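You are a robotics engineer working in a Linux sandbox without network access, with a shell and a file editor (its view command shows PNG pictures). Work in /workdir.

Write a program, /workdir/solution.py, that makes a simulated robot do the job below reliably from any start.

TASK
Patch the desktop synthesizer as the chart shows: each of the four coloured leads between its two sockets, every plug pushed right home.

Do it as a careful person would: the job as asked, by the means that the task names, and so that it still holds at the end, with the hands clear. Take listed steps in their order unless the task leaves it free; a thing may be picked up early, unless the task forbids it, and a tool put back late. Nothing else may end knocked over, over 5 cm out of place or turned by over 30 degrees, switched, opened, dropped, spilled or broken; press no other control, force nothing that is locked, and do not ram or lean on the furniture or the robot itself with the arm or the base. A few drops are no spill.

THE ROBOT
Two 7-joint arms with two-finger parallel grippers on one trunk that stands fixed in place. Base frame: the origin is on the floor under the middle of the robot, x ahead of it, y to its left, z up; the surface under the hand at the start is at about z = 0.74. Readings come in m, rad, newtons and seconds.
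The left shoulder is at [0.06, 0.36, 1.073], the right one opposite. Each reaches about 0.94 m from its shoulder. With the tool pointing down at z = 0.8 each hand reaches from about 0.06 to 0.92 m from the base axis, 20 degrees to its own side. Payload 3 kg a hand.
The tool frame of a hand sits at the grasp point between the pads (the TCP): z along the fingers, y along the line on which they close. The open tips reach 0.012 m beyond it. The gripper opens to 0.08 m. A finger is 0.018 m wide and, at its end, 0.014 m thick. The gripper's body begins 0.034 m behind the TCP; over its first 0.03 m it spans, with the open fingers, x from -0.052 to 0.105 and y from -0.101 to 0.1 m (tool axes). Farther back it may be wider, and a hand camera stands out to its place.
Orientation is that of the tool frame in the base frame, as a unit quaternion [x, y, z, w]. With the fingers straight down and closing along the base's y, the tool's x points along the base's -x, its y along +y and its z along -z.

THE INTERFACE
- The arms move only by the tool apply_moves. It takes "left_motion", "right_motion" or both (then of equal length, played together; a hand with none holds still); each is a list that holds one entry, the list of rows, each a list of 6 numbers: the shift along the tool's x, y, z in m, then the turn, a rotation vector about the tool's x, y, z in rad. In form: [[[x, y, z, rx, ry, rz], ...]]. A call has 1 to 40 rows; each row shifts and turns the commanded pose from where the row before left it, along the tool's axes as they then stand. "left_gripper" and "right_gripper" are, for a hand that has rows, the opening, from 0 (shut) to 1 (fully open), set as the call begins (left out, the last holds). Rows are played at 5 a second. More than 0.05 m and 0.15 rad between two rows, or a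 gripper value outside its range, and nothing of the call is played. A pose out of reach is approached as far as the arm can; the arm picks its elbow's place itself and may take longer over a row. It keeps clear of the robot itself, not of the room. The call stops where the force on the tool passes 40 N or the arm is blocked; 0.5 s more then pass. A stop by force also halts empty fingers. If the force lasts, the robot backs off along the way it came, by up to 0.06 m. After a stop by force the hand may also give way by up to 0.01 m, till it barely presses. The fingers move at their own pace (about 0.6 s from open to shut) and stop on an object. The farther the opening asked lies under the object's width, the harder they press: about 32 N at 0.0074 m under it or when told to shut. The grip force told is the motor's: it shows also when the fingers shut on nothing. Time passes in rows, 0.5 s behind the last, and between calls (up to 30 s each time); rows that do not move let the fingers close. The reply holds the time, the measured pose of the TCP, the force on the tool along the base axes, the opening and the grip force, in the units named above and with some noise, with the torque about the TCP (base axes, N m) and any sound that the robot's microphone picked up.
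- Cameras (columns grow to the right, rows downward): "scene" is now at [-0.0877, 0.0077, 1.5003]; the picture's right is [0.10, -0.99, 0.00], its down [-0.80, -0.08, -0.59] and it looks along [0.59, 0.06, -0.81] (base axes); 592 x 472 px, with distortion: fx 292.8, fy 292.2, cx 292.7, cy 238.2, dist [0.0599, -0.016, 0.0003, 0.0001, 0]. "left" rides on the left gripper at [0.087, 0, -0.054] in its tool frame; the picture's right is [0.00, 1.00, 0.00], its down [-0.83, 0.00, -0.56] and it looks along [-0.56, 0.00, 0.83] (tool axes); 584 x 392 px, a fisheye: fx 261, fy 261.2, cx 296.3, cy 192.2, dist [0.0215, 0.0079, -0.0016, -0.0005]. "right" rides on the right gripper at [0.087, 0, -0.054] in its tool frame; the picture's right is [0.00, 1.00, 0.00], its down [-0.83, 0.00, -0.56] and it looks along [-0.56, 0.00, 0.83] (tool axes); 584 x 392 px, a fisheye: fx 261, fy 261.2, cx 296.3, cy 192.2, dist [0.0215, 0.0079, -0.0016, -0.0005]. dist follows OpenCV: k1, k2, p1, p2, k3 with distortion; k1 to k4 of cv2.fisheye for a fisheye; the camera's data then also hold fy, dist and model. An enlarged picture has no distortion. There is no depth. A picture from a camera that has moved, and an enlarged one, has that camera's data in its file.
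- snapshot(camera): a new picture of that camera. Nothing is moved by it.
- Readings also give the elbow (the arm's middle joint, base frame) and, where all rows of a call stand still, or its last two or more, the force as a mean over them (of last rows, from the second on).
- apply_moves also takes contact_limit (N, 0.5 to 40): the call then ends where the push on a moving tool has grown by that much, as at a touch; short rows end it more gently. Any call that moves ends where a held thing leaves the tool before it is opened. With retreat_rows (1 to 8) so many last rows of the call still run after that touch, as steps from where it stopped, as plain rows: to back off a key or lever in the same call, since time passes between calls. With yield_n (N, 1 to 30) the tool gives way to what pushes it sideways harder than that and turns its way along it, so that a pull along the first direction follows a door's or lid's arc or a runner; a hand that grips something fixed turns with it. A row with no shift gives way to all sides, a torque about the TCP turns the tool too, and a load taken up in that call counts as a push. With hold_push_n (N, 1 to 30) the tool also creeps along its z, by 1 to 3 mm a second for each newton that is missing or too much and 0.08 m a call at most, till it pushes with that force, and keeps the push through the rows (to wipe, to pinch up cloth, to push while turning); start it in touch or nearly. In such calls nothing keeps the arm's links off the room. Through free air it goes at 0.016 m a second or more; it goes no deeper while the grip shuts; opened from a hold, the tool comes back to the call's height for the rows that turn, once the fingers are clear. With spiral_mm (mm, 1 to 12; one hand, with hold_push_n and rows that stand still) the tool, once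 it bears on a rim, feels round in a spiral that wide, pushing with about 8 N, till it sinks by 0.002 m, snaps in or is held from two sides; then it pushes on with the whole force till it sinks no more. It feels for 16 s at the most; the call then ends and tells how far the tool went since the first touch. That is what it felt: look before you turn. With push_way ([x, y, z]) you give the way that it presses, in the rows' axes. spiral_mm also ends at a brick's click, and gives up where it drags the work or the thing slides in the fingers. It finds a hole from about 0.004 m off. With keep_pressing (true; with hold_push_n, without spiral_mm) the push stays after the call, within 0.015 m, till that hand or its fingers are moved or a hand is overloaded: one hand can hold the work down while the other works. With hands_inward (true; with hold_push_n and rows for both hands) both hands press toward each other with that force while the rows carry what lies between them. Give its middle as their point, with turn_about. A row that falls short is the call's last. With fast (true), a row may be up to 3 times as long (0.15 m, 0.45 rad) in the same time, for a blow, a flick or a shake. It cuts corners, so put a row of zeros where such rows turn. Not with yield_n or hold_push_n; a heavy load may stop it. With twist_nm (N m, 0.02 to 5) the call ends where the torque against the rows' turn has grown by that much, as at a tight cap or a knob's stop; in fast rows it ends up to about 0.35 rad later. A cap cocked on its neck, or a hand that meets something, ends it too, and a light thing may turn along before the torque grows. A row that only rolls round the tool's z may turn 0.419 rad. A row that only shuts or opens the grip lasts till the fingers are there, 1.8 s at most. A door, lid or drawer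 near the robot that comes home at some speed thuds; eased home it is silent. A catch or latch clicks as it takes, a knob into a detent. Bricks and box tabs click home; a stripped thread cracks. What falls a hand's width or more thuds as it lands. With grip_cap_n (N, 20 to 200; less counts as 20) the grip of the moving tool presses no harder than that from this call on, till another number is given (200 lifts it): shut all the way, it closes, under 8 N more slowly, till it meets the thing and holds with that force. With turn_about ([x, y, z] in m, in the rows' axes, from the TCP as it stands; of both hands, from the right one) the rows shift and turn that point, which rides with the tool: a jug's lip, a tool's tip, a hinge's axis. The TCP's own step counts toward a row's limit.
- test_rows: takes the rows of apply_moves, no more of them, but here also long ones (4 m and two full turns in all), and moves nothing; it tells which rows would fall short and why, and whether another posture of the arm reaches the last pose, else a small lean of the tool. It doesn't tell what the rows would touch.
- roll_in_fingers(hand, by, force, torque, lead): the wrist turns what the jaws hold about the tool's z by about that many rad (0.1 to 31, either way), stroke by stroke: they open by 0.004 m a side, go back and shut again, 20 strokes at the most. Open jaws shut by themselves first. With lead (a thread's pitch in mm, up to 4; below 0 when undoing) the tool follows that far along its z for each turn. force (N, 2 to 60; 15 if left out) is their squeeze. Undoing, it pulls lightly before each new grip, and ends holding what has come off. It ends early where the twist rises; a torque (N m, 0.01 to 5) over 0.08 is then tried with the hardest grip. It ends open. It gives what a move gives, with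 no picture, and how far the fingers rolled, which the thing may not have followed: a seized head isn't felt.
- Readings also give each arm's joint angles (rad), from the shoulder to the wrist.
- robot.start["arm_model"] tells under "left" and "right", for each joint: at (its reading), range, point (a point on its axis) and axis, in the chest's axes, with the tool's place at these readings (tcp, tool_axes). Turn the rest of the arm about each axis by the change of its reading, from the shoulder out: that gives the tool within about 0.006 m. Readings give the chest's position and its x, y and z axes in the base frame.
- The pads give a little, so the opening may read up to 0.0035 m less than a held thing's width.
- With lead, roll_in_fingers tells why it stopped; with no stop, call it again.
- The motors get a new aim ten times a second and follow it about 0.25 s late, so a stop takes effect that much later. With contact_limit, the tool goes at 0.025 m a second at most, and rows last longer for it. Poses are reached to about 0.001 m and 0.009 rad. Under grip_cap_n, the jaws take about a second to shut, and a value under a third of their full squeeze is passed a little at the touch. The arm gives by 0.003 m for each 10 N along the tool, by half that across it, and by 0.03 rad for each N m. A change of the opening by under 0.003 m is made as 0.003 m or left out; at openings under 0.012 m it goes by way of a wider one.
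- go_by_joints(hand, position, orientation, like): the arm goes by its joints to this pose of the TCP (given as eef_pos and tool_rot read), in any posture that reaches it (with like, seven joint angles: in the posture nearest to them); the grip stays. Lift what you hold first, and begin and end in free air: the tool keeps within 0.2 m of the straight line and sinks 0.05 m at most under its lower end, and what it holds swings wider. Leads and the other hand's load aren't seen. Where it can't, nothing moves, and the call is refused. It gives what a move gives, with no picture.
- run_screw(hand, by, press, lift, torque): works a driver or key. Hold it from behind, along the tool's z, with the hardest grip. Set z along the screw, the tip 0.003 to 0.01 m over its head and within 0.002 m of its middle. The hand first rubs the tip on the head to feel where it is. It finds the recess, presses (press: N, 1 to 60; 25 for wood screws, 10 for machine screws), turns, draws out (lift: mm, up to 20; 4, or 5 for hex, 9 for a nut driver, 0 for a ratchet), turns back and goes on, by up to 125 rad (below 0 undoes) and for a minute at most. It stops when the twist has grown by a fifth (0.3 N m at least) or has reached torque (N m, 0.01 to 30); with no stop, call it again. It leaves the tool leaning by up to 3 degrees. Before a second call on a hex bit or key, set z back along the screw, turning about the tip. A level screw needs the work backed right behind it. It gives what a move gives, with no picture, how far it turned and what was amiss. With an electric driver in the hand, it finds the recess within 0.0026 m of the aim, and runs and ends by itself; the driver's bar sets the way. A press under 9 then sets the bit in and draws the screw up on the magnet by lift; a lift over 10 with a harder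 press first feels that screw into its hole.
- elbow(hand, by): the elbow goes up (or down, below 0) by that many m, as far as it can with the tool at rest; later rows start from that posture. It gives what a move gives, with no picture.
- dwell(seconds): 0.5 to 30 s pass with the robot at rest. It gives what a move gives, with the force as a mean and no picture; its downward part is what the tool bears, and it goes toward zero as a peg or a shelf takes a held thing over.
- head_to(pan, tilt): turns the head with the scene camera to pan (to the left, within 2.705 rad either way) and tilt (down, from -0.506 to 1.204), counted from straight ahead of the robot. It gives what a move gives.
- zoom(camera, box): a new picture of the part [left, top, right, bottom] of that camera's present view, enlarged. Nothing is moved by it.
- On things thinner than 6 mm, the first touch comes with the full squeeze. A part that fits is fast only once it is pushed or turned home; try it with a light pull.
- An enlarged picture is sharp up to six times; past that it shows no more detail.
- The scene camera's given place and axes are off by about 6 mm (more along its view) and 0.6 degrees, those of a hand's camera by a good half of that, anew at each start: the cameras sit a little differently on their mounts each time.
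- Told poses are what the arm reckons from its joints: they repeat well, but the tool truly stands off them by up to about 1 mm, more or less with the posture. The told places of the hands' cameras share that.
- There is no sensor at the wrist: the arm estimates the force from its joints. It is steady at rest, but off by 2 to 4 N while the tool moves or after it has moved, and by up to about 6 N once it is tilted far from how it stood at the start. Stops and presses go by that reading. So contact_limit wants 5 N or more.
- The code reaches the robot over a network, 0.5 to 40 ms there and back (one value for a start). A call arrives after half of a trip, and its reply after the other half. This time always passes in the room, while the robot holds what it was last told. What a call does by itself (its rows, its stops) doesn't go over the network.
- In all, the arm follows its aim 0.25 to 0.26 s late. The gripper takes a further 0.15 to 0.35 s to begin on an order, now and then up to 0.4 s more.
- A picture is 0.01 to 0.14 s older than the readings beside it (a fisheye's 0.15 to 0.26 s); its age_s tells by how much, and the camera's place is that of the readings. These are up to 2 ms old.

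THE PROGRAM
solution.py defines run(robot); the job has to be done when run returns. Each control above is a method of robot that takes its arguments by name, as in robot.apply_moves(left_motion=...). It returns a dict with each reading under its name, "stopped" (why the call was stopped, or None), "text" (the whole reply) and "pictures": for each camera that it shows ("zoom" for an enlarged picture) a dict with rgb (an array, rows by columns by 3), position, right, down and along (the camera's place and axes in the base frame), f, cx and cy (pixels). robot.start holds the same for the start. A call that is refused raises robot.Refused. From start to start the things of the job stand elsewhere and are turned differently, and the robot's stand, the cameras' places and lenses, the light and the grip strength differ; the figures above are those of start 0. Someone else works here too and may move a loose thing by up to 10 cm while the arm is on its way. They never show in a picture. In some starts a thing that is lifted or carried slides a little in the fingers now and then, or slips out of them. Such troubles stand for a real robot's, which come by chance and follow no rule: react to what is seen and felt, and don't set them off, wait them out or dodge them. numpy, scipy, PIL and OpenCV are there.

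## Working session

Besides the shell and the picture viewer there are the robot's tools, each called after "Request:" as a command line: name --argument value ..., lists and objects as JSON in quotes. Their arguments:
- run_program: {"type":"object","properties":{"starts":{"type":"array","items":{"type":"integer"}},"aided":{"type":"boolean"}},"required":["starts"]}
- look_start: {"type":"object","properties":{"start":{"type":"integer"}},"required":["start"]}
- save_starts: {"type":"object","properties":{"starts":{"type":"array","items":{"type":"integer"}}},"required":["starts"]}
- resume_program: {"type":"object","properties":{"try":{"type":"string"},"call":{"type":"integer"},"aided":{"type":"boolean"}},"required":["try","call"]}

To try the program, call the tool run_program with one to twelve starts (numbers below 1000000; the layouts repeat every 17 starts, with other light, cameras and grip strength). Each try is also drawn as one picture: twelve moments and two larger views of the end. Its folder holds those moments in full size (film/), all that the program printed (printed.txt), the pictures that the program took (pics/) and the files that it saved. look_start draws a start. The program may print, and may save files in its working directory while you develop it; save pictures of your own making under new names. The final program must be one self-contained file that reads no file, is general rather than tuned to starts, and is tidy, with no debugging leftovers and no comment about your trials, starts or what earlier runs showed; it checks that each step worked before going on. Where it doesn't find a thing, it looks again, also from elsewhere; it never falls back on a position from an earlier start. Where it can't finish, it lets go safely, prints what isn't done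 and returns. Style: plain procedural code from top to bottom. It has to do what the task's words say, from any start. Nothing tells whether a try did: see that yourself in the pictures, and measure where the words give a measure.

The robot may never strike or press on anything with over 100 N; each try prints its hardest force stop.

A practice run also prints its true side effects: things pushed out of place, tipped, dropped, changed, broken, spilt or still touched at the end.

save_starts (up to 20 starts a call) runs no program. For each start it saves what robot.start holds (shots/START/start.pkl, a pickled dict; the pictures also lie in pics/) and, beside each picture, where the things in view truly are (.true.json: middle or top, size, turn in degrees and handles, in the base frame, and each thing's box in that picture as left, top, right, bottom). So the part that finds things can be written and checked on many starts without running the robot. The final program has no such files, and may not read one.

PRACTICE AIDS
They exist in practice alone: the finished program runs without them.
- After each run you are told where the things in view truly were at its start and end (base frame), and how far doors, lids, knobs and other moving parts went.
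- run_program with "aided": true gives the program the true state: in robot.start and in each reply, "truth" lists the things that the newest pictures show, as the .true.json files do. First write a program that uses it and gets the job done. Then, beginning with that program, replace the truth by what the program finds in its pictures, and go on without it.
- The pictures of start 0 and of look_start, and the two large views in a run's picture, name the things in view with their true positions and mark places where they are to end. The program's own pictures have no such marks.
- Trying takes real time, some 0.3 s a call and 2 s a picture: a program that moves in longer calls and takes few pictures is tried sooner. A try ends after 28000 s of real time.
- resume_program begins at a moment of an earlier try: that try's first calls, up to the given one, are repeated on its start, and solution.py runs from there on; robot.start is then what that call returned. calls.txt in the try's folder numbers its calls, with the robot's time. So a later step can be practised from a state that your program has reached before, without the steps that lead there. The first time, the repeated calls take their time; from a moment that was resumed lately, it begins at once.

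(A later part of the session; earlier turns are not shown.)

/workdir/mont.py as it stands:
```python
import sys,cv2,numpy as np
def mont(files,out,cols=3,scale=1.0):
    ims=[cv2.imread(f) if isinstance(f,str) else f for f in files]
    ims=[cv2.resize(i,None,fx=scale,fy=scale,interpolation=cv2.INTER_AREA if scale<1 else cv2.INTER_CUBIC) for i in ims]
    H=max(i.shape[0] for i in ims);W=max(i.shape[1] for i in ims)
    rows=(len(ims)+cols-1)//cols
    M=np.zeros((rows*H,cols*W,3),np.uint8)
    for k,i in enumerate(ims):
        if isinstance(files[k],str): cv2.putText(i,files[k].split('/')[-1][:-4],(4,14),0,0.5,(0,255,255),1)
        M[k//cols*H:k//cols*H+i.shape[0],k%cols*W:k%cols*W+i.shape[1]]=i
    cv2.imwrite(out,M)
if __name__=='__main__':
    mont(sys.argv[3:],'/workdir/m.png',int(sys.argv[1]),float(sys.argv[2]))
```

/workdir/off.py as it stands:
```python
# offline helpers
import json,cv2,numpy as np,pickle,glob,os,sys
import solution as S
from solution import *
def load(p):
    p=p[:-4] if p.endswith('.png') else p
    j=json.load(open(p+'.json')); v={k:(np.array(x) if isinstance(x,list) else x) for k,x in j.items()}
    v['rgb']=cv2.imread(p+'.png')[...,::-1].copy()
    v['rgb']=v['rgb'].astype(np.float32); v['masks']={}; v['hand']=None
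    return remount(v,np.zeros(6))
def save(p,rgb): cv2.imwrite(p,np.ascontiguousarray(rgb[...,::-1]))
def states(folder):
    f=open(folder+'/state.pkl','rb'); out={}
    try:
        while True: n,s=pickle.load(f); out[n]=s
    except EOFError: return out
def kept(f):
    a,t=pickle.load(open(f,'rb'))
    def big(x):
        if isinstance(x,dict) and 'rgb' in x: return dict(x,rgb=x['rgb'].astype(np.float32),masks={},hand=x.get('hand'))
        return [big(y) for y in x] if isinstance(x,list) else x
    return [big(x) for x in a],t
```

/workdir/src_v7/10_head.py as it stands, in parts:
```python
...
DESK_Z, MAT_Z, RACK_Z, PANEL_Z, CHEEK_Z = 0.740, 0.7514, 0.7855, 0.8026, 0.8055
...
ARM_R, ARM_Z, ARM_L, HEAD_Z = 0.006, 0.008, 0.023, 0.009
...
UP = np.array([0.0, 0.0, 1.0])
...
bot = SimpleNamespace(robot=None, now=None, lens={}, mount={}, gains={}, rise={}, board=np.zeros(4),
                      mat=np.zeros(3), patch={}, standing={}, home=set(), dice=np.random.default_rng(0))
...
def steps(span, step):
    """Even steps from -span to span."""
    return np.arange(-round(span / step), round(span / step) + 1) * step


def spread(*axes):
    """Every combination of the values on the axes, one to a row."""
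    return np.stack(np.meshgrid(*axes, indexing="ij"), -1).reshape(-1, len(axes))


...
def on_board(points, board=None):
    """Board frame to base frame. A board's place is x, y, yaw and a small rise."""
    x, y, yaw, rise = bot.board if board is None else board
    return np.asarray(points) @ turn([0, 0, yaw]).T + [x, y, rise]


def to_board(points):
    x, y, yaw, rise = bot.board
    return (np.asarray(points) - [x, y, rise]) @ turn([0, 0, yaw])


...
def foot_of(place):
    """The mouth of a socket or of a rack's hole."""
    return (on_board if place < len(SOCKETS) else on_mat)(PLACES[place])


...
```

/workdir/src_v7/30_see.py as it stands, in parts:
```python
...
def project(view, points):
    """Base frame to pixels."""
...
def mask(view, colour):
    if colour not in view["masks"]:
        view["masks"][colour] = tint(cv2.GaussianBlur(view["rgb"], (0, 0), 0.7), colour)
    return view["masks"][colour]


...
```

```bash
cd /workdir && cat show.py | head -40; grep "right_gripper': 0.425" runs/040_start65/trace.txt | grep -o 'gap=[0-9.]*' | sort | uniq -c; python3 show.py 040_start65 side,seated 4 0.7 2>&1 | tail -3; ls runs/040_start65/film runs/040_start65/pics | head -30
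```

```text
# show.py run tags cols scale [sel]
from off import *
from mont import mont
run,tag,cols,scale=sys.argv[1],sys.argv[2],int(sys.argv[3]),float(sys.argv[4])
fs=sorted(sum([glob.glob(f'runs/{r}/k*_{t}.pkl') for r in run.split(',') for t in tag.split(',')],[]),key=lambda f:(f.split("/k")[0],int(f.split("/k")[1].split("_")[0])))
if len(sys.argv)>5: fs=eval(f'fs[{sys.argv[5]}]')
ims=[]
for f in fs:
    a,truth=pickle.load(open(f,'rb'))
    vs=[]
    for x in a:
        for y in (x if isinstance(x,list) else [x]):
            if isinstance(y,dict) and 'rgb' in y: vs.append(y)
    for v in vs:
        im=v['rgb'][...,::-1].copy(); cv2.putText(im,f.split('/')[1][:3]+f.split('start')[1][:-4],(4,24),0,0.8,(0,255,255),2); ims.append(im)
mont(ims,'m.png',cols,scale)
      1 gap=0.0336
      5 gap=0.0339
      1 gap=0.0342
      2 gap=0.0346
runs/040_start65/film:
00_0s.png
01_40s.png
02_119s.png
03_205s.png
04_328s.png
05_636s.png
06_789s.png
07_1114s.png
08_1370s.png
09_1689s.png
10_2333s.png
11_2565s.png

runs/040_start65/pics:
000_left.json
000_left.png
000_right.json
000_right.png
000_scene.json
000_scene.png
006_scene.json
006_scene.png
009_scene.json
009_scene.png
011_zoom.json
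011_zoom.png
015_left.json
015_left.png
018_left.json
```

```bash
cd /workdir && awk '$1>=204 && $1<=320' runs/040_start65/trace.txt | grep -v -E 'dwell|zoom|snapshot' | sed -E 's/ T=\[[^]]*\]//; s/ q=\[[^]]*\]//' | cut -c1-250
```

```text
205 right n=5 {'right_gripper': 0.25} -> t=368.2 [0.7434, 0.0413, 0.8763] F=[-0.4, 0.7, -0.2] gap=0.0198  
206 right n=9 {'contact_limit': 7} -> t=370.6 [0.7456, 0.0399, 0.8422] F=[1.1, 0.8, 0.5] gap=0.0198  
207 right n=4 {'right_gripper': 0.0} -> t=372.3 [0.7456, 0.04, 0.8423] F=[1.5, 1.1, 0.2] gap=0.0032  
208 right n=3 {} -> t=373.4 [0.7458, 0.0379, 0.8785] F=[0.5, -4.2, -8.2] gap=0.0032  
209 right n=1 {} -> t=374.1 [0.7449, 0.0381, 0.8811] F=[-1.3, -7.2, -9.3] gap=0.0032  
210 right n=12 {'contact_limit': 10} -> t=383.8 [0.7632, -0.153, 0.8994] F=[-2.1, 4.4, -4.1] gap=0.0032  stopped in row 8 (right hand): the force on the tool changed by as much as was asked; the commanded pose now l
211 right n=4 {'contact_limit': 7} -> t=388.4 [0.7361, -0.1539, 0.8152] F=[-0.6, -1.8, 1.7] gap=0.0032  stopped in row 4 (right hand): the force on the tool changed by as much as was asked; the commanded pose now l
212 right n=7 {'right_gripper': 0.42500000000000004} -> t=390.3 [0.7351, -0.1539, 0.86] F=[-1.8, 3.2, -4.2] gap=0.0339  
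213 right n=20 {} -> t=394.9 [0.6198, -0.4797, 1.0311] F=[0.7, 2.5, -0.4] gap=0.0342  
214 go_by_joints
215 left n=15 {'left_gripper': 1.0} -> t=400.3 [0.6244, 0.0454, 0.9982] F=[0.4, 1.1, 0.3] gap=0.0797  
218 left n=9 {'left_gripper': 1.0} -> t=403.8 [0.6824, 0.2576, 0.9993] F=[-0.6, -0.7, -0.2] gap=0.0797  
221 left n=13 {'left_gripper': 1.0} -> t=408.1 [0.6229, 0.1463, 0.9986] F=[0.7, 0.6, -0.3] gap=0.0797  
224 left n=11 {} -> t=412.1 [0.6191, 0.4805, 1.0304] F=[-0.1, -0.7, -0.3] gap=0.0797  
225 right n=11 {'right_gripper': 1.0} -> t=415.5 [0.6261, -0.1938, 1.0016] F=[0.5, 0.0, 0.1] gap=0.0797  
228 right n=9 {'right_gripper': 1.0} -> t=419.0 [0.6892, -0.4032, 1.0002] F=[0.9, 1.6, 0.1] gap=0.0797  
231 right n=13 {'right_gripper': 1.0} -> t=423.2 [0.6278, -0.2936, 1.0008] F=[-0.8, 1.8, -1.9] gap=0.0797  
234 right n=15 {'right_gripper': 0.75} -> t=428.4 [0.7292, -0.1072, 0.8899] F=[0.3, -0.3, 0.6] gap=0.0598  
237 right n=10 {'right_gripper': 0.75} -> t=432.1 [0.7304, -0.109, 0.89] F=[0.3, 2.5, -0.2] gap=0.0598  
240 right n=10 {'right_gripper': 0.75} -> t=435.8 [0.73, -0.1081, 0.8904] F=[0.7, 0.0, 0.0] gap=0.0598  
243 right n=18 {'right_gripper': 0.75} -> t=447.8 [0.7306, -0.1082, 0.9305] F=[0.7, 2.1, -0.5] gap=0.0598  
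246 right n=11 {'right_gripper': 0.75} -> t=451.7 [0.7304, -0.1078, 0.93] F=[0.6, 0.7, -0.5] gap=0.0598  
249 right n=11 {'right_gripper': 0.75} -> t=455.6 [0.7299, -0.1086, 0.9302] F=[0.3, 0.3, -1.1] gap=0.0598  
252 right n=23 {'right_gripper': 0.25} -> t=462.4 [0.7278, -0.1463, 0.865] F=[2.8, 1.4, -0.9] gap=0.0198  
253 right n=9 {'contact_limit': 7} -> t=464.8 [0.7275, -0.1456, 0.8299] F=[1.5, -0.3, 2.1] gap=0.0198  
254 right n=4 {'right_gripper': 0.0} -> t=466.5 [0.7275, -0.1458, 0.8299] F=[1.1, -0.4, 2.0] gap=0.0035  
255 right n=3 {} -> t=467.6 [0.7284, -0.1465, 0.8694] F=[1.2, -0.1, -2.1] gap=0.0035 ['heard: pop'] 
256 right n=11 {'contact_limit': 10} -> t=477.7 [0.8088, -0.3359, 0.9009] F=[1.6, 2.9, -1.8] gap=0.0035  
257 right n=4 {'contact_limit': 7} -> t=483.4 [0.7693, -0.3361, 0.7772] F=[0.2, 0.0, 0.5] gap=0.0035  
258 right n=7 {'right_gripper': 0.42500000000000004} -> t=485.4 [0.7688, -0.3352, 0.823] F=[1.4, 0.8, -0.8] gap=0.0346  
259 right n=26 {} -> t=491.1 [0.6207, -0.4814, 1.0288] F=[0.9, 2.3, -1.0] gap=0.0346  
260 left n=15 {'left_gripper': 1.0} -> t=494.6 [0.624, 0.0454, 0.999] F=[0.3, -0.2, -0.9] gap=0.0797  
263 left n=9 {'left_gripper': 1.0} -> t=498.3 [0.6825, 0.2574, 0.9983] F=[0.9, -1.3, -0.9] gap=0.0797  
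266 left n=13 {'left_gripper': 1.0} -> t=502.6 [0.6232, 0.1463, 0.9986] F=[-0.1, 0.2, 0.1] gap=0.0797  
269 left n=11 {} -> t=506.4 [0.6205, 0.4806, 1.0306] F=[-0.2, -1.9, -1.4] gap=0.0797  
270 right n=11 {'right_gripper': 1.0} -> t=509.8 [0.627, -0.1945, 1.0001] F=[-0.3, 0.6, -0.5] gap=0.0797  
273 right n=9 {'right_gripper': 1.0} -> t=513.4 [0.6892, -0.4032, 1.0011] F=[-0.7, 2.1, 0.4] gap=0.0797  
276 right n=12 {'right_gripper': 1.0} -> t=517.5 [0.6287, -0.2933, 1.0] F=[-0.6, -0.1, -0.7] gap=0.0797  
279 right n=15 {'right_gripper': 0.75} -> t=522.9 [0.7331, -0.3171, 0.8899] F=[-1.1, 0.2, 0.2] gap=0.0598  
282 right n=10 {'right_gripper': 0.75} -> t=526.6 [0.7327, -0.3161, 0.8901] F=[-1.2, 0.2, 0.1] gap=0.0598  
285 right n=10 {'right_gripper': 0.75} -> t=530.2 [0.732, -0.3162, 0.891] F=[-0.9, 0.9, -1.1] gap=0.0598  
288 right n=12 {'right_gripper': 0.25} -> t=542.2 [0.7398, -0.2885, 0.7996] F=[-0.1, 2.0, 1.0] gap=0.0198  
289 right n=9 {'contact_limit': 7} -> t=544.8 [0.7395, -0.2896, 0.7678] F=[0.4, 0.2, -0.4] gap=0.0198  stopped in row 9 (right hand): the force on the tool changed by as much as was asked; the commanded pose now l
290 right n=1 {} -> t=545.5 [0.7393, -0.2895, 0.7681] F=[0.4, 1.0, -1.2] gap=0.0198  
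291 right n=4 {'right_gripper': 0.0} -> t=547.2 [0.7395, -0.2893, 0.7687] F=[0.4, 1.4, -1.6] gap=0.0048  
292 right n=3 {} -> t=548.4 [0.7392, -0.2888, 0.8086] F=[1.2, 1.7, -3.0] gap=0.0048  
293 right n=34 {'contact_limit': 10} -> t=561.4 [0.5972, -0.1085, 0.9117] F=[0.2, -2.4, 1.7] gap=0.0048  
294 left n=20 {'left_gripper': 1.0} -> t=565.9 [0.6711, 0.0574, 1.0403] F=[-1.3, 0.0, 1.3] gap=0.0797  
297 left n=12 {'left_gripper': 1.0} -> t=570.2 [0.4886, 0.0348, 1.0412] F=[1.3, -0.2, 0.3] gap=0.0797  
300 left n=6 {'left_gripper': 1.0} -> t=573.3 [0.5833, 0.0763, 1.0401] F=[-1.8, -1.5, 0.5] gap=0.0797  
303 left n=9 {'left_gripper': 0.35} -> t=582.3 [0.5955, -0.0241, 1.0034] F=[-1.6, 0.7, 1.1] gap=0.0282  
304 left n=6 {'left_gripper': 0.35} -> t=584.1 [0.5971, -0.0598, 0.9542] F=[-2.6, -1.1, 2.4] gap=0.0282  
305 left n=4 {'contact_limit': 10} -> t=585.8 [0.5993, -0.0783, 0.9302] F=[-2.1, 0.2, 2.4] gap=0.0282  
306 left n=1 {'contact_limit': 10} -> t=586.5 [0.5983, -0.078, 0.9301] F=[-1.1, 0.6, 2.5] gap=0.0282  
307 left n=4 {'left_gripper': 0.0} -> t=592.6 [0.5981, -0.0779, 0.9304] F=[-1.0, 0.1, 2.9] gap=0.0166  
308 right n=4 {'right_gripper': 0.27499999999999997} -> t=594.4 [0.5958, -0.1081, 0.9116] F=[-1.5, -2.5, 2.0] gap=0.0214  
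309 right n=2 {} -> t=595.3 [0.5978, -0.1533, 0.8859] F=[1.4, -0.9, 2.9] gap=0.0218  
310 right n=19 {} -> t=599.7 [0.6183, -0.4787, 1.0319] F=[0.5, 2.4, 0.6] gap=0.0218  
311 go_by_joints
312 left n=12 {'contact_limit': 10} -> t=609.3 [0.6886, 0.047, 0.9131] F=[-2.3, -5.1, -1.9] gap=0.0166  stopped in row 7 (left hand): the force on the tool changed by as much as was asked; the commanded pose now li
313 left n=6 {'contact_limit': 7} -> t=613.0 [0.6697, 0.0492, 0.8482] F=[-1.3, -1.0, 0.0] gap=0.0166  stopped in row 4 (left hand): the force on the tool changed by as much as was asked; the commanded pose now li
314 left n=7 {'left_gripper': 0.42500000000000004} -> t=614.9 [0.6701, 0.0494, 0.8944] F=[-0.7, -0.3, -1.5] gap=0.0336  
315 left n=21 {} -> t=619.6 [0.619, 0.4805, 1.031] F=[-1.0, 0.1, 0.1] gap=0.0336  
318 right n=13 {} -> t=623.9 [0.6754, -0.1226, 0.98] F=[0.3, -0.2, 0.3] gap=0.0218  
```

```bash
cd /workdir && python3 - <<'E'
from off import *
from mont import mont
ims=[]
for t in ('k625_hanging','k641_side','k649_seated','k672_top','k155_side','k162_seated'):
    try: a,truth=pickle.load(open(f'runs/040_start65/{t}.pkl','rb'))
    except Exception as e: print(t,e); continue
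    for x in a:
        for y in (x if isinstance(x,list) else [x]):
            if isinstance(y,dict) and 'rgb' in y:
                im=y['rgb'][...,::-1].copy(); cv2.putText(im,t,(4,24),0,0.8,(0,255,255),2); ims.append(im)
mont(ims,'m.png',4,0.8)
E
ls runs/040_start65/pics | grep -E '^6[2-6]' | tr '\n' ' '
```

```text
623_zoom.json 623_zoom.png 626_zoom.json 626_zoom.png 629_zoom.json 629_zoom.png 632_zoom.json 632_zoom.png 635_zoom.json 635_zoom.png 638_zoom.json 638_zoom.png 642_left.json 642_left.png 645_left.json 645_left.png 648_left.json 648_left.png 653_right.json 653_right.png 656_right.json 656_right.png 659_right.json 659_right.png 663_zoom.json 663_zoom.png 666_zoom.json 666_zoom.png 669_zoom.json 669_zoom.png 
```

View /workdir/m.png

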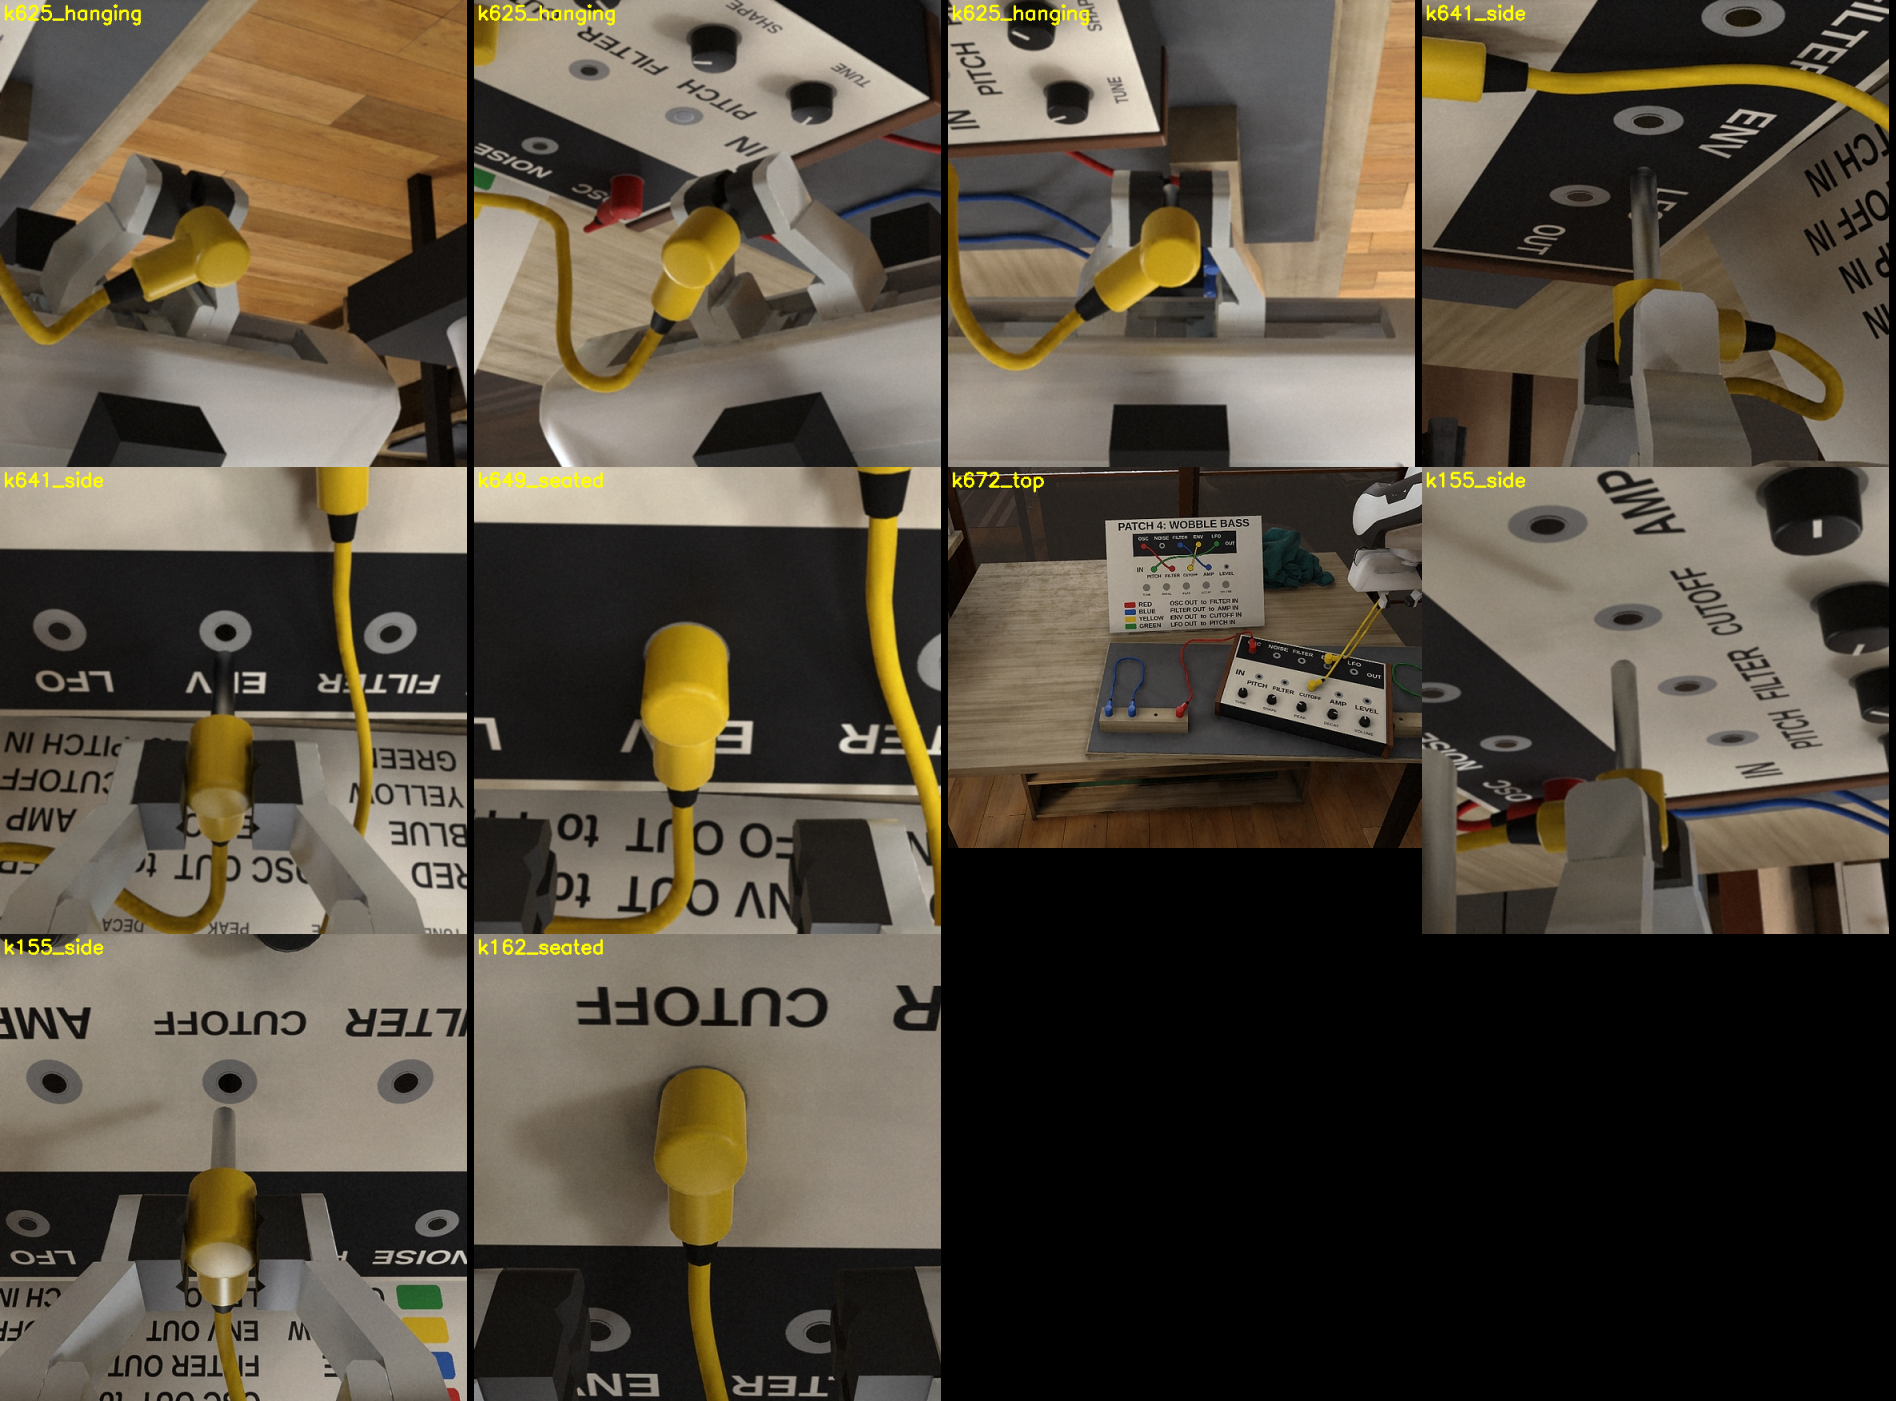

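```bash
cd /workdir && python3 - <<'E'
from off import *
from mont import mont
ims=[]
for t in ('k194_loose','k204_cord','k242_loose','k251_cord'):
    try: a,truth=pickle.load(open(f'runs/040_start65/{t}.pkl','rb'))
    except Exception as e: print(t,e); continue
    for x in a:
        for y in (x if isinstance(x,list) else [x]):
            if isinstance(y,dict) and 'rgb' in y:
                im=y['rgb'][...,::-1].copy(); cv2.putText(im,t,(4,24),0,0.8,(0,255,255),2); ims.append(im)
mont(ims,'m.png',4,0.7)
E
```

```text
(no output)
```

View /workdir/m.png

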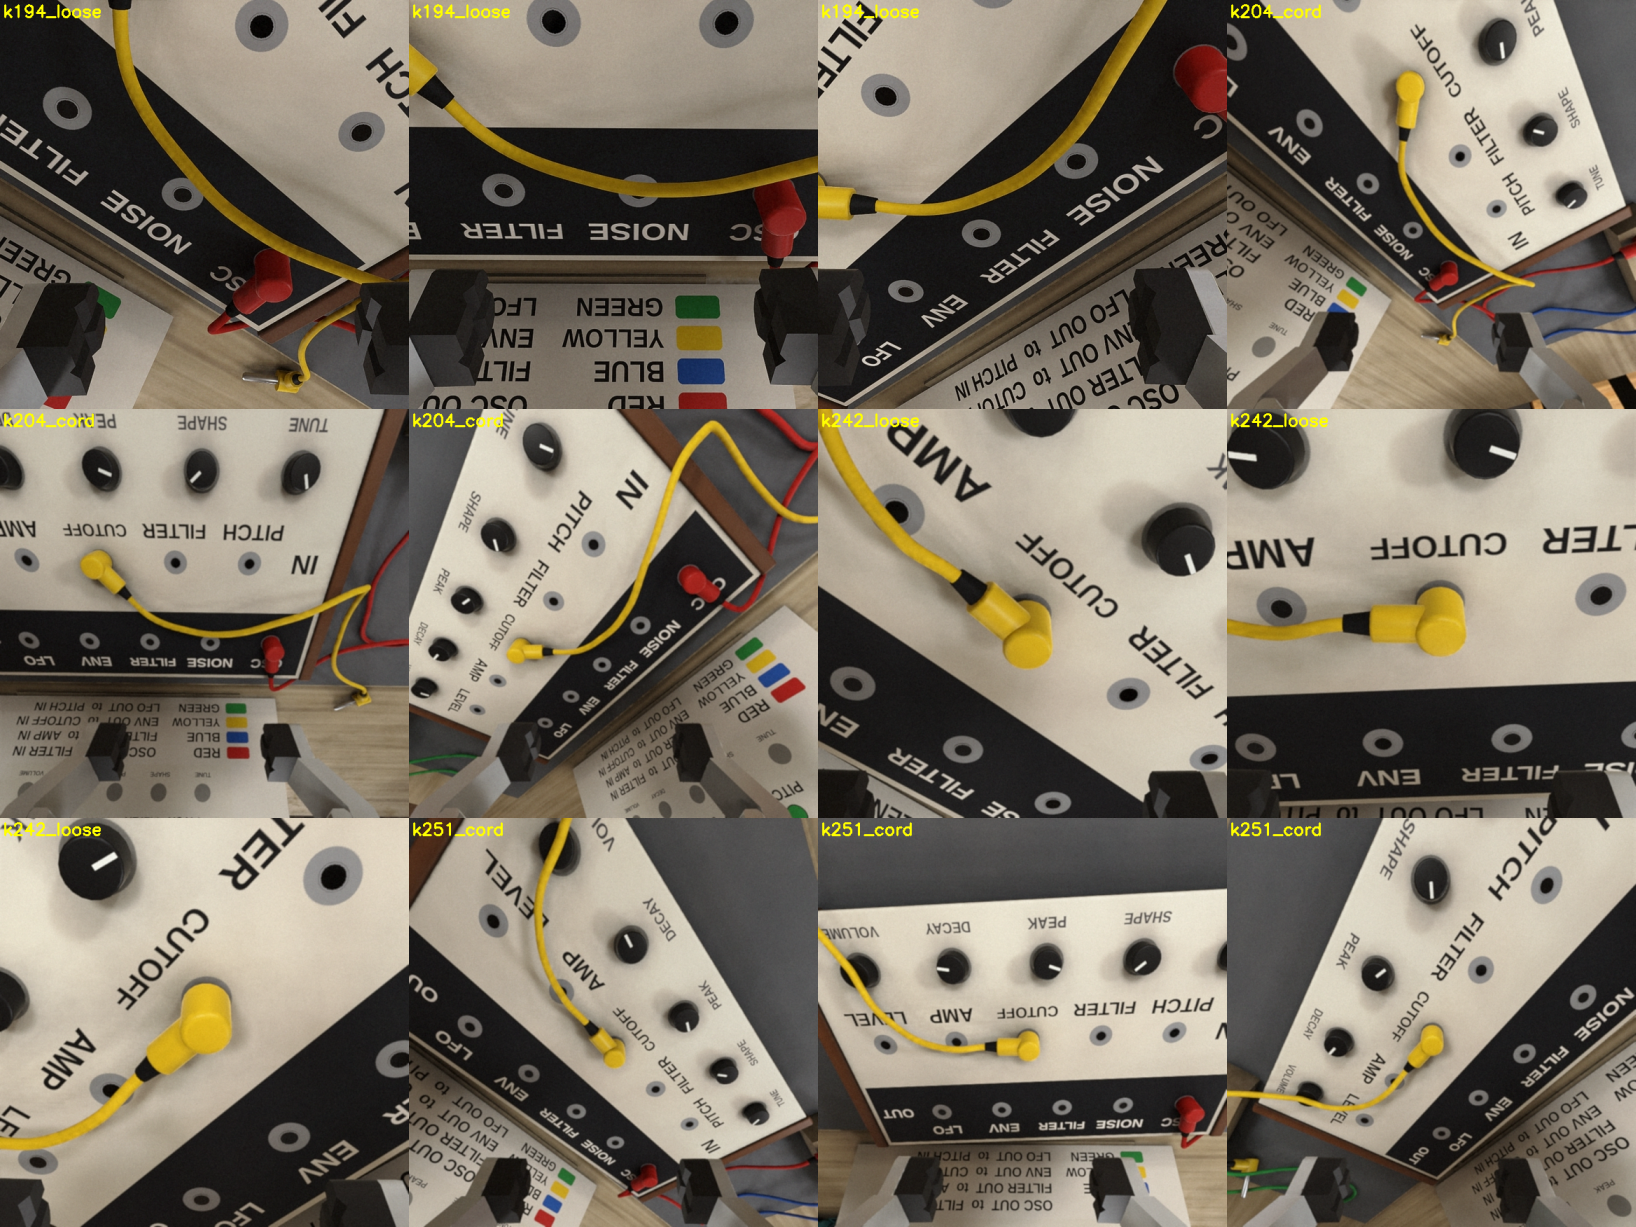

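```bash
cd /workdir && cat off.py ed.py x.py; python3 show.py 040_start65 lying 3 1.0 :1
```

```text
# offline helpers
import json,cv2,numpy as np,pickle,glob,os,sys
import solution as S
from solution import *
def load(p):
    p=p[:-4] if p.endswith('.png') else p
    j=json.load(open(p+'.json')); v={k:(np.array(x) if isinstance(x,list) else x) for k,x in j.items()}
    v['rgb']=cv2.imread(p+'.png')[...,::-1].copy()
    v['rgb']=v['rgb'].astype(np.float32); v['masks']={}; v['hand']=None
    return remount(v,np.zeros(6))
def save(p,rgb): cv2.imwrite(p,np.ascontiguousarray(rgb[...,::-1]))
def states(folder):
    f=open(folder+'/state.pkl','rb'); out={}
    try:
        while True: n,s=pickle.load(f); out[n]=s
    except EOFError: return out
def kept(f):
    a,t=pickle.load(open(f,'rb'))
    def big(x):
        if isinstance(x,dict) and 'rgb' in x: return dict(x,rgb=x['rgb'].astype(np.float32),masks={},hand=x.get('hand'))
        return [big(y) for y in x] if isinstance(x,list) else x
    return [big(x) for x in a],t
def sub(p,a,b,cnt=1):
    s=open(p).read(); assert s.count(a)>=1,(p,a); open(p,'w').write(s.replace(a,b) if cnt==0 else s.replace(a,b,cnt))
def between(p,a,b,new):
    s=open(p).read(); i=s.index(a); j=s.index(b,i) if b else len(s); open(p,'w').write(s[:i]+new+s[j:])
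H,M,C,P,L,Q,R=['src/'+n+'.py' for n in '10_head 20_move 30_see 40_plug 45_look 50_patch 90_run'.split()]

def _run(robot):
    _restore(robot, "037_start25", 772)
    _cap[0] = 170
    a, _ = _pickle.load(open("/workdir/runs/037_start25/k772_side.pkl", "rb"))
    hand = "left" if holds("left") else "right"
    note(hand, a[2], bot.standing, bot.home)
    plug_in(hand, "yellow", a[2], 7)
    for hand in SIDE:
        let_go(hand)
    patch_end("yellow", 7)
    keep("top", close_up("scene", on_board([0, 0, PANEL_Z]), 0.25))
```

View /workdir/m.png

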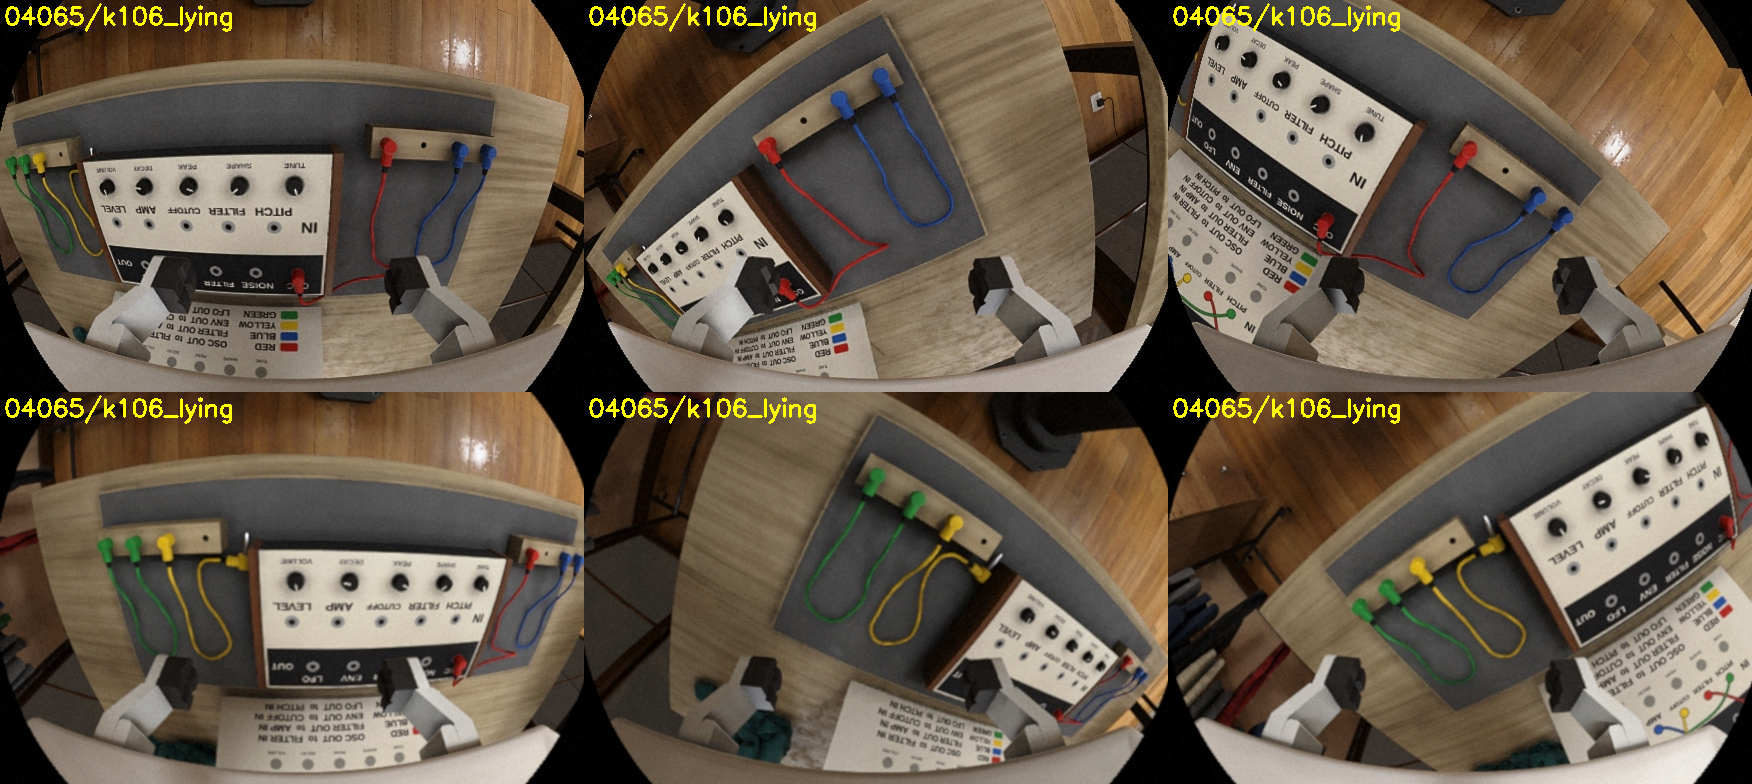

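```bash
cd /workdir && python3 show.py 040_start65 lying 3 1.0 1:2; ls runs/*/k*_lying.pkl | wc -l; ls runs/*/k*_lying.pkl | sed 's/\/k.*//' | uniq -c
```

```text
133
      2 runs/023_start13
      1 runs/023_start14
      8 runs/023_start3
      2 runs/023_start8
     12 runs/024_start13
      2 runs/024_start14
      2 runs/024_start6
     20 runs/024_start8
      1 runs/027_start6
      1 runs/029_start6
      2 runs/030_start6
      1 runs/031_start6
      4 runs/032_start6
      6 runs/033_start6
      3 runs/034_start6
      2 runs/035_start25
      1 runs/035_start31
      2 runs/036_start26
      2 runs/036_start42
      1 runs/036_start48
      9 runs/037_start25
     13 runs/037_start31
     15 runs/037_start59
      1 runs/040_start59
     16 runs/040_start65
      1 runs/040_start76
      3 runs/040_start82
```

View /workdir/m.png

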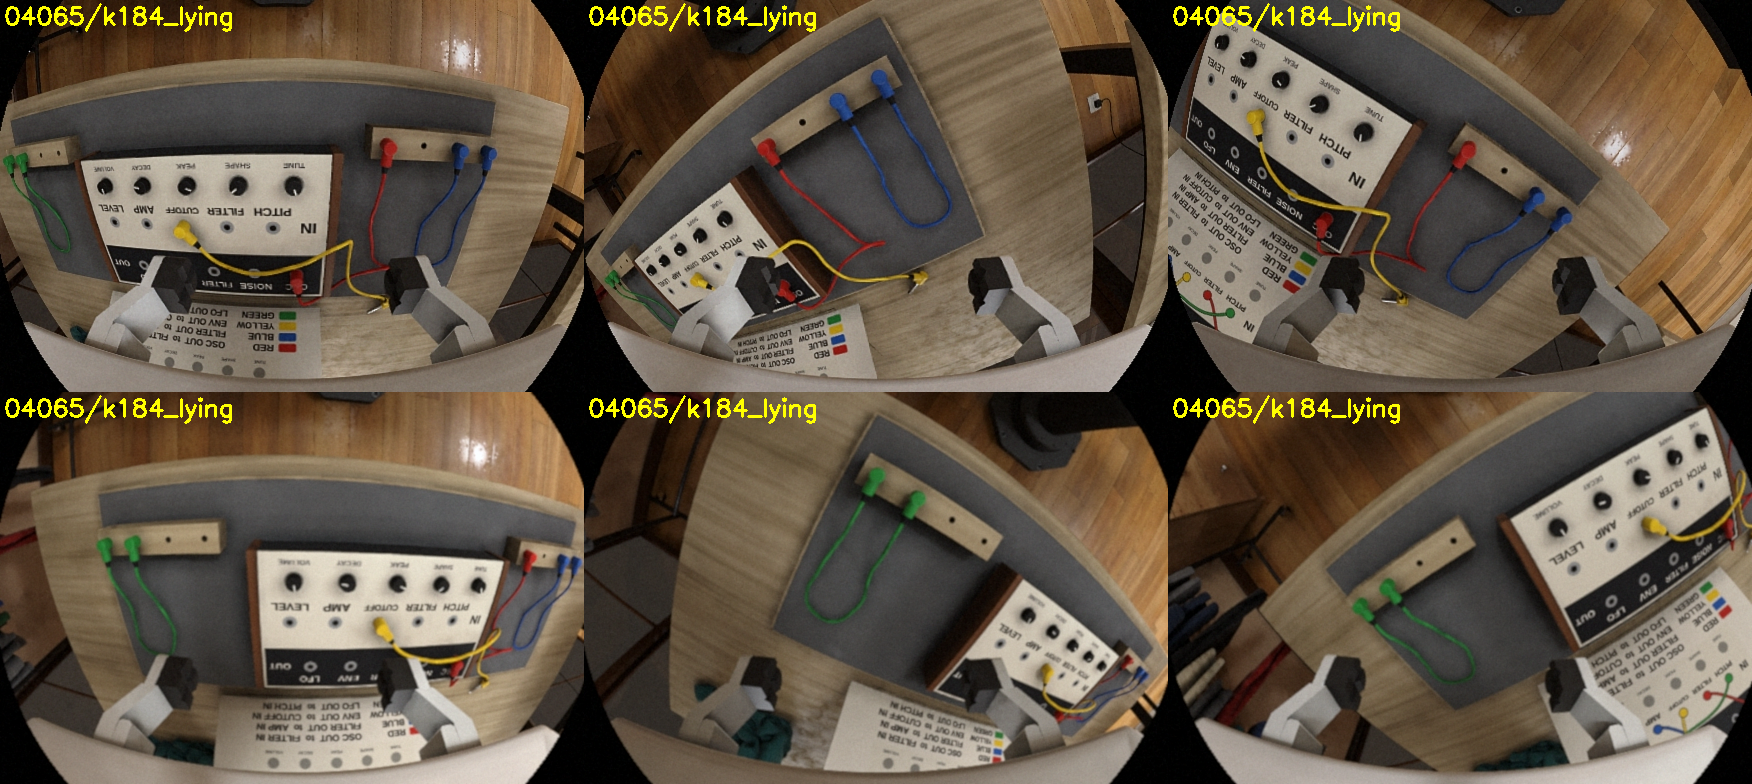

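```bash
cd /workdir && cat > t6.py <<'E'
from off import *
S.note=lambda *a: None
def shares_old(views,colour,points):
    shares=[]
    for view in views:
        blur = 0.004 * view["f"] / np.linalg.norm(points.mean(axis=0) - view["eye"])
        image = cv2.GaussianBlur(mask(view, colour), (0, 0), blur)
        shares.append(ndimage.map_coordinates(image, project(view, points).T[::-1], order=1))
    return np.sort(shares,axis=0)
def shares_new(views,colour,points,b=0.004):
    shares=[]
    for view in views:
        far = np.linalg.norm(points - view["eye"], axis=1)
        levels = np.geomspace(far.min(), far.max(), 5)
        blurred = [cv2.GaussianBlur(mask(view, colour), (0, 0), b * view["f"] / level) for level in levels]
        shares.append(ndimage.map_coordinates(blurred, [np.interp(far, levels, range(5)), *project(view, points).T[::-1]], order=1))
    return np.sort(shares,axis=0)
def search(fn,views,colour,standing):
    points = spread(np.arange(-0.36, 0.2, 0.004), steps(0.48, 0.004), np.arange(DESK_Z + 0.007, PANEL_Z + 0.035, 0.006))
    points = on_board(points[(abs(points[:, 0]) > 0.1) | (abs(points[:, 1]) > 0.172) | (points[:, 2] > PANEL_Z)])
    sh=fn(views,colour,points); sc=sh[-2]+sh.mean(axis=0)
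    out=[]; ok=np.ones(len(points),bool)
    while len(standing+out)<2:
        for h in standing+[o[0] for o in out]: ok&=np.linalg.norm(points-h,axis=1)>0.026
        b=np.argmax(sc*ok); out.append((points[b],sh[-2,b],sc[b]))
    return out
def one(f):
    try:
        a,truth=kept(f)
        views,colour,board,st=a
    except Exception as e: return f+' skip'
    bot.board=board; bot.mat=board[:3]
    standing=[foot_of(p)+HEAD_Z*UP for p in st[colour]]
    tp=[np.array(t['centre']) for t in truth or [] if t['name']==colour+' angled plug']
    s=f[5:].ljust(32)+colour.ljust(7)
    for fn in (shares_old,shares_new):
        s+=' | '
        for p,s2,sc in search(fn,views,colour,standing):
            s+=f"{to_board(p)} {s2:.2f} {sc:.2f} "+(f"d={min(np.linalg.norm(p-t) for t in tp)*1000:.0f} " if tp else '')
    return s
if __name__=='__main__':
    from multiprocessing import Pool
    with Pool(6) as P:
        for s in P.imap(one,sorted(glob.glob('runs/*/k*_lying.pkl'))):
            if 'skip' not in s: print(s,flush=True)
E
nproc; time python3 t6.py > t6.out; wc -l t6.out; python3 - <<'E'
import re
for l in open('/workdir/t6.out'):
    p=l.split('|')
    f=lambda s:[[float(x) for x in m.split()] for m in re.findall(r'\[([^\]]*)\]',s)]
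    import numpy as np
    a,b=f(p[1]),f(p[2])
    d=max(min(np.linalg.norm(np.array(x)-y) for y in b) for x in a)
    if d>0.012 or any(int(x)>25 for x in re.findall(r'd=(\d+)',l)): print(l.rstrip())
E
```

```text
2
133 t6.out
023_start3/k1148_lying.pkl      blue    | [ 0.064 -0.148  0.819] 0.84 1.44 d=114  | [ 0.064 -0.148  0.819] 0.83 1.47 d=114
024_start8/k1690_lying.pkl      blue    | [0.032 0.152 0.807] 0.98 1.84 d=11 [0.02  0.136 0.825] 0.88 1.61 d=29  | [0.032 0.156 0.807] 0.98 1.88 d=14 [0.02  0.14  0.825] 0.95 1.70 d=27
024_start8/k1798_lying.pkl      blue    | [0.032 0.152 0.807] 0.96 1.79 d=15 [0.02  0.136 0.825] 0.91 1.65 d=30  | [0.032 0.152 0.807] 0.98 1.83 d=15 [0.02  0.136 0.825] 0.97 1.72 d=30
024_start8/k1907_lying.pkl      blue    | [0.036 0.152 0.807] 0.96 1.78 d=13 [0.02  0.136 0.825] 0.93 1.66 d=30  | [0.032 0.152 0.807] 0.98 1.81 d=16 [0.02  0.136 0.825] 0.97 1.73 d=30
024_start8/k2016_lying.pkl      blue    | [0.036 0.152 0.807] 0.95 1.81 d=13 [0.02  0.136 0.825] 0.93 1.65 d=30  | [0.036 0.152 0.807] 0.98 1.85 d=13 [0.02  0.136 0.825] 0.98 1.73 d=30
024_start8/k2081_lying.pkl      blue    | [0.036 0.152 0.807] 0.96 1.82 d=13 [0.02  0.136 0.825] 0.93 1.66 d=30  | [0.036 0.152 0.807] 0.98 1.84 d=13 [0.02  0.136 0.825] 0.98 1.73 d=30
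024_start8/k2189_lying.pkl      blue    | [0.036 0.152 0.807] 0.96 1.86 d=14 [0.02  0.136 0.825] 0.93 1.65 d=31  | [0.036 0.152 0.807] 0.98 1.88 d=14 [0.02  0.136 0.825] 0.98 1.73 d=31
024_start8/k2297_lying.pkl      blue    | [0.036 0.152 0.807] 0.96 1.83 d=15 [0.024 0.136 0.825] 0.92 1.65 d=28  | [0.036 0.152 0.807] 0.99 1.87 d=15 [0.024 0.136 0.825] 0.96 1.72 d=28
024_start8/k2405_lying.pkl      blue    | [0.036 0.152 0.807] 0.96 1.85 d=14 [0.024 0.136 0.825] 0.91 1.65 d=29  | [0.036 0.152 0.807] 0.99 1.89 d=14 [0.024 0.136 0.825] 0.97 1.73 d=29
024_start8/k2514_lying.pkl      blue    | [0.036 0.152 0.807] 0.97 1.86 d=15 [0.024 0.136 0.825] 0.91 1.65 d=29  | [0.036 0.152 0.807] 0.99 1.89 d=15 [0.024 0.136 0.825] 0.97 1.73 d=29
024_start8/k2623_lying.pkl      blue    | [0.036 0.152 0.807] 0.96 1.83 d=15 [0.024 0.136 0.825] 0.93 1.67 d=29  | [0.036 0.152 0.807] 0.99 1.87 d=15 [0.024 0.136 0.825] 0.98 1.74 d=29
024_start8/k620_lying.pkl       yellow  | [-0.124  0.06   0.777] 0.97 1.90 d=21 [-0.116  0.048  0.753] 0.94 1.29 d=39  | [-0.124  0.056  0.777] 0.97 1.89 d=18 [-0.116  0.048  0.753] 0.95 1.30 d=39
024_start8/k701_lying.pkl       yellow  | [-0.124  0.056  0.777] 0.98 1.90 d=18 [-0.116  0.048  0.753] 0.96 1.31 d=37  | [-0.124  0.056  0.777] 0.97 1.90 d=18 [-0.116  0.048  0.753] 0.96 1.31 d=37
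024_start8/k782_lying.pkl       yellow  | [-0.124  0.056  0.777] 0.98 1.90 d=17 [-0.116  0.048  0.753] 0.96 1.31 d=36  | [-0.124  0.056  0.777] 0.97 1.90 d=17 [-0.116  0.048  0.753] 0.96 1.31 d=36
036_start26/k191_lying.pkl      yellow  | [-0.092 -0.24   0.783] 1.00 1.77  | [-0.092 -0.244  0.795] 1.00 1.78
036_start42/k163_lying.pkl      yellow  | [-0.08  -0.2    0.771] 0.99 1.49  | [-0.076 -0.196  0.753] 0.98 1.47
037_start25/k150_lying.pkl      yellow  | [-0.12  -0.308  0.789] 0.96 1.71 [-0.084 -0.2    0.777] 0.97 1.50  | [-0.124 -0.304  0.795] 0.97 1.76 [-0.08  -0.196  0.759] 0.98 1.48
037_start25/k473_lying.pkl      yellow  | [-0.048 -0.272  0.759] 0.95 1.52  | [-0.036 -0.268  0.759] 0.91 1.51
037_start25/k563_lying.pkl      yellow  | [-0.048 -0.272  0.759] 0.97 1.52  | [-0.036 -0.268  0.759] 0.92 1.52
040_start65/k1134_lying.pkl     blue    | [0.044 0.216 0.777] 0.94 1.66  | [0.02  0.208 0.801] 0.88 1.70
040_start65/k1275_lying.pkl     green   | [-0.24  -0.316  0.795] 0.98 1.47 [-0.256 -0.364  0.795] 0.97 1.29  | [-0.24  -0.316  0.795] 0.97 1.45 [-0.26  -0.372  0.783] 0.98 1.31
040_start65/k184_lying.pkl      yellow  | [0.032 0.064 0.831] 0.80 1.42  | [0.176 0.284 0.747] 0.90 1.49
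040_start65/k278_lying.pkl      yellow  | [ 0.004 -0.244  0.765] 0.96 1.56  | [-0.056 -0.352  0.759] 0.93 1.62
040_start65/k862_lying.pkl      blue    | [0.008 0.308 0.795] 0.94 1.66 [0.02  0.32  0.771] 0.95 1.60  | [0.012 0.312 0.789] 0.95 1.73 [-0.008  0.328  0.795] 0.93 1.68
040_start65/k916_lying.pkl      blue    | [-0.024  0.332  0.795] 0.93 1.57 [-0.008  0.312  0.765] 0.94 1.34  | [-0.024  0.332  0.795] 0.92 1.65 [-0.012  0.348  0.771] 0.94 1.34
040_start82/k105_lying.pkl      yellow  | [-0.076 -0.188  0.765] 0.99 1.48  | [-0.072 -0.192  0.753] 0.98 1.46
real	2m20.345s
user	4m33.667s
sys	0m3.904s
```

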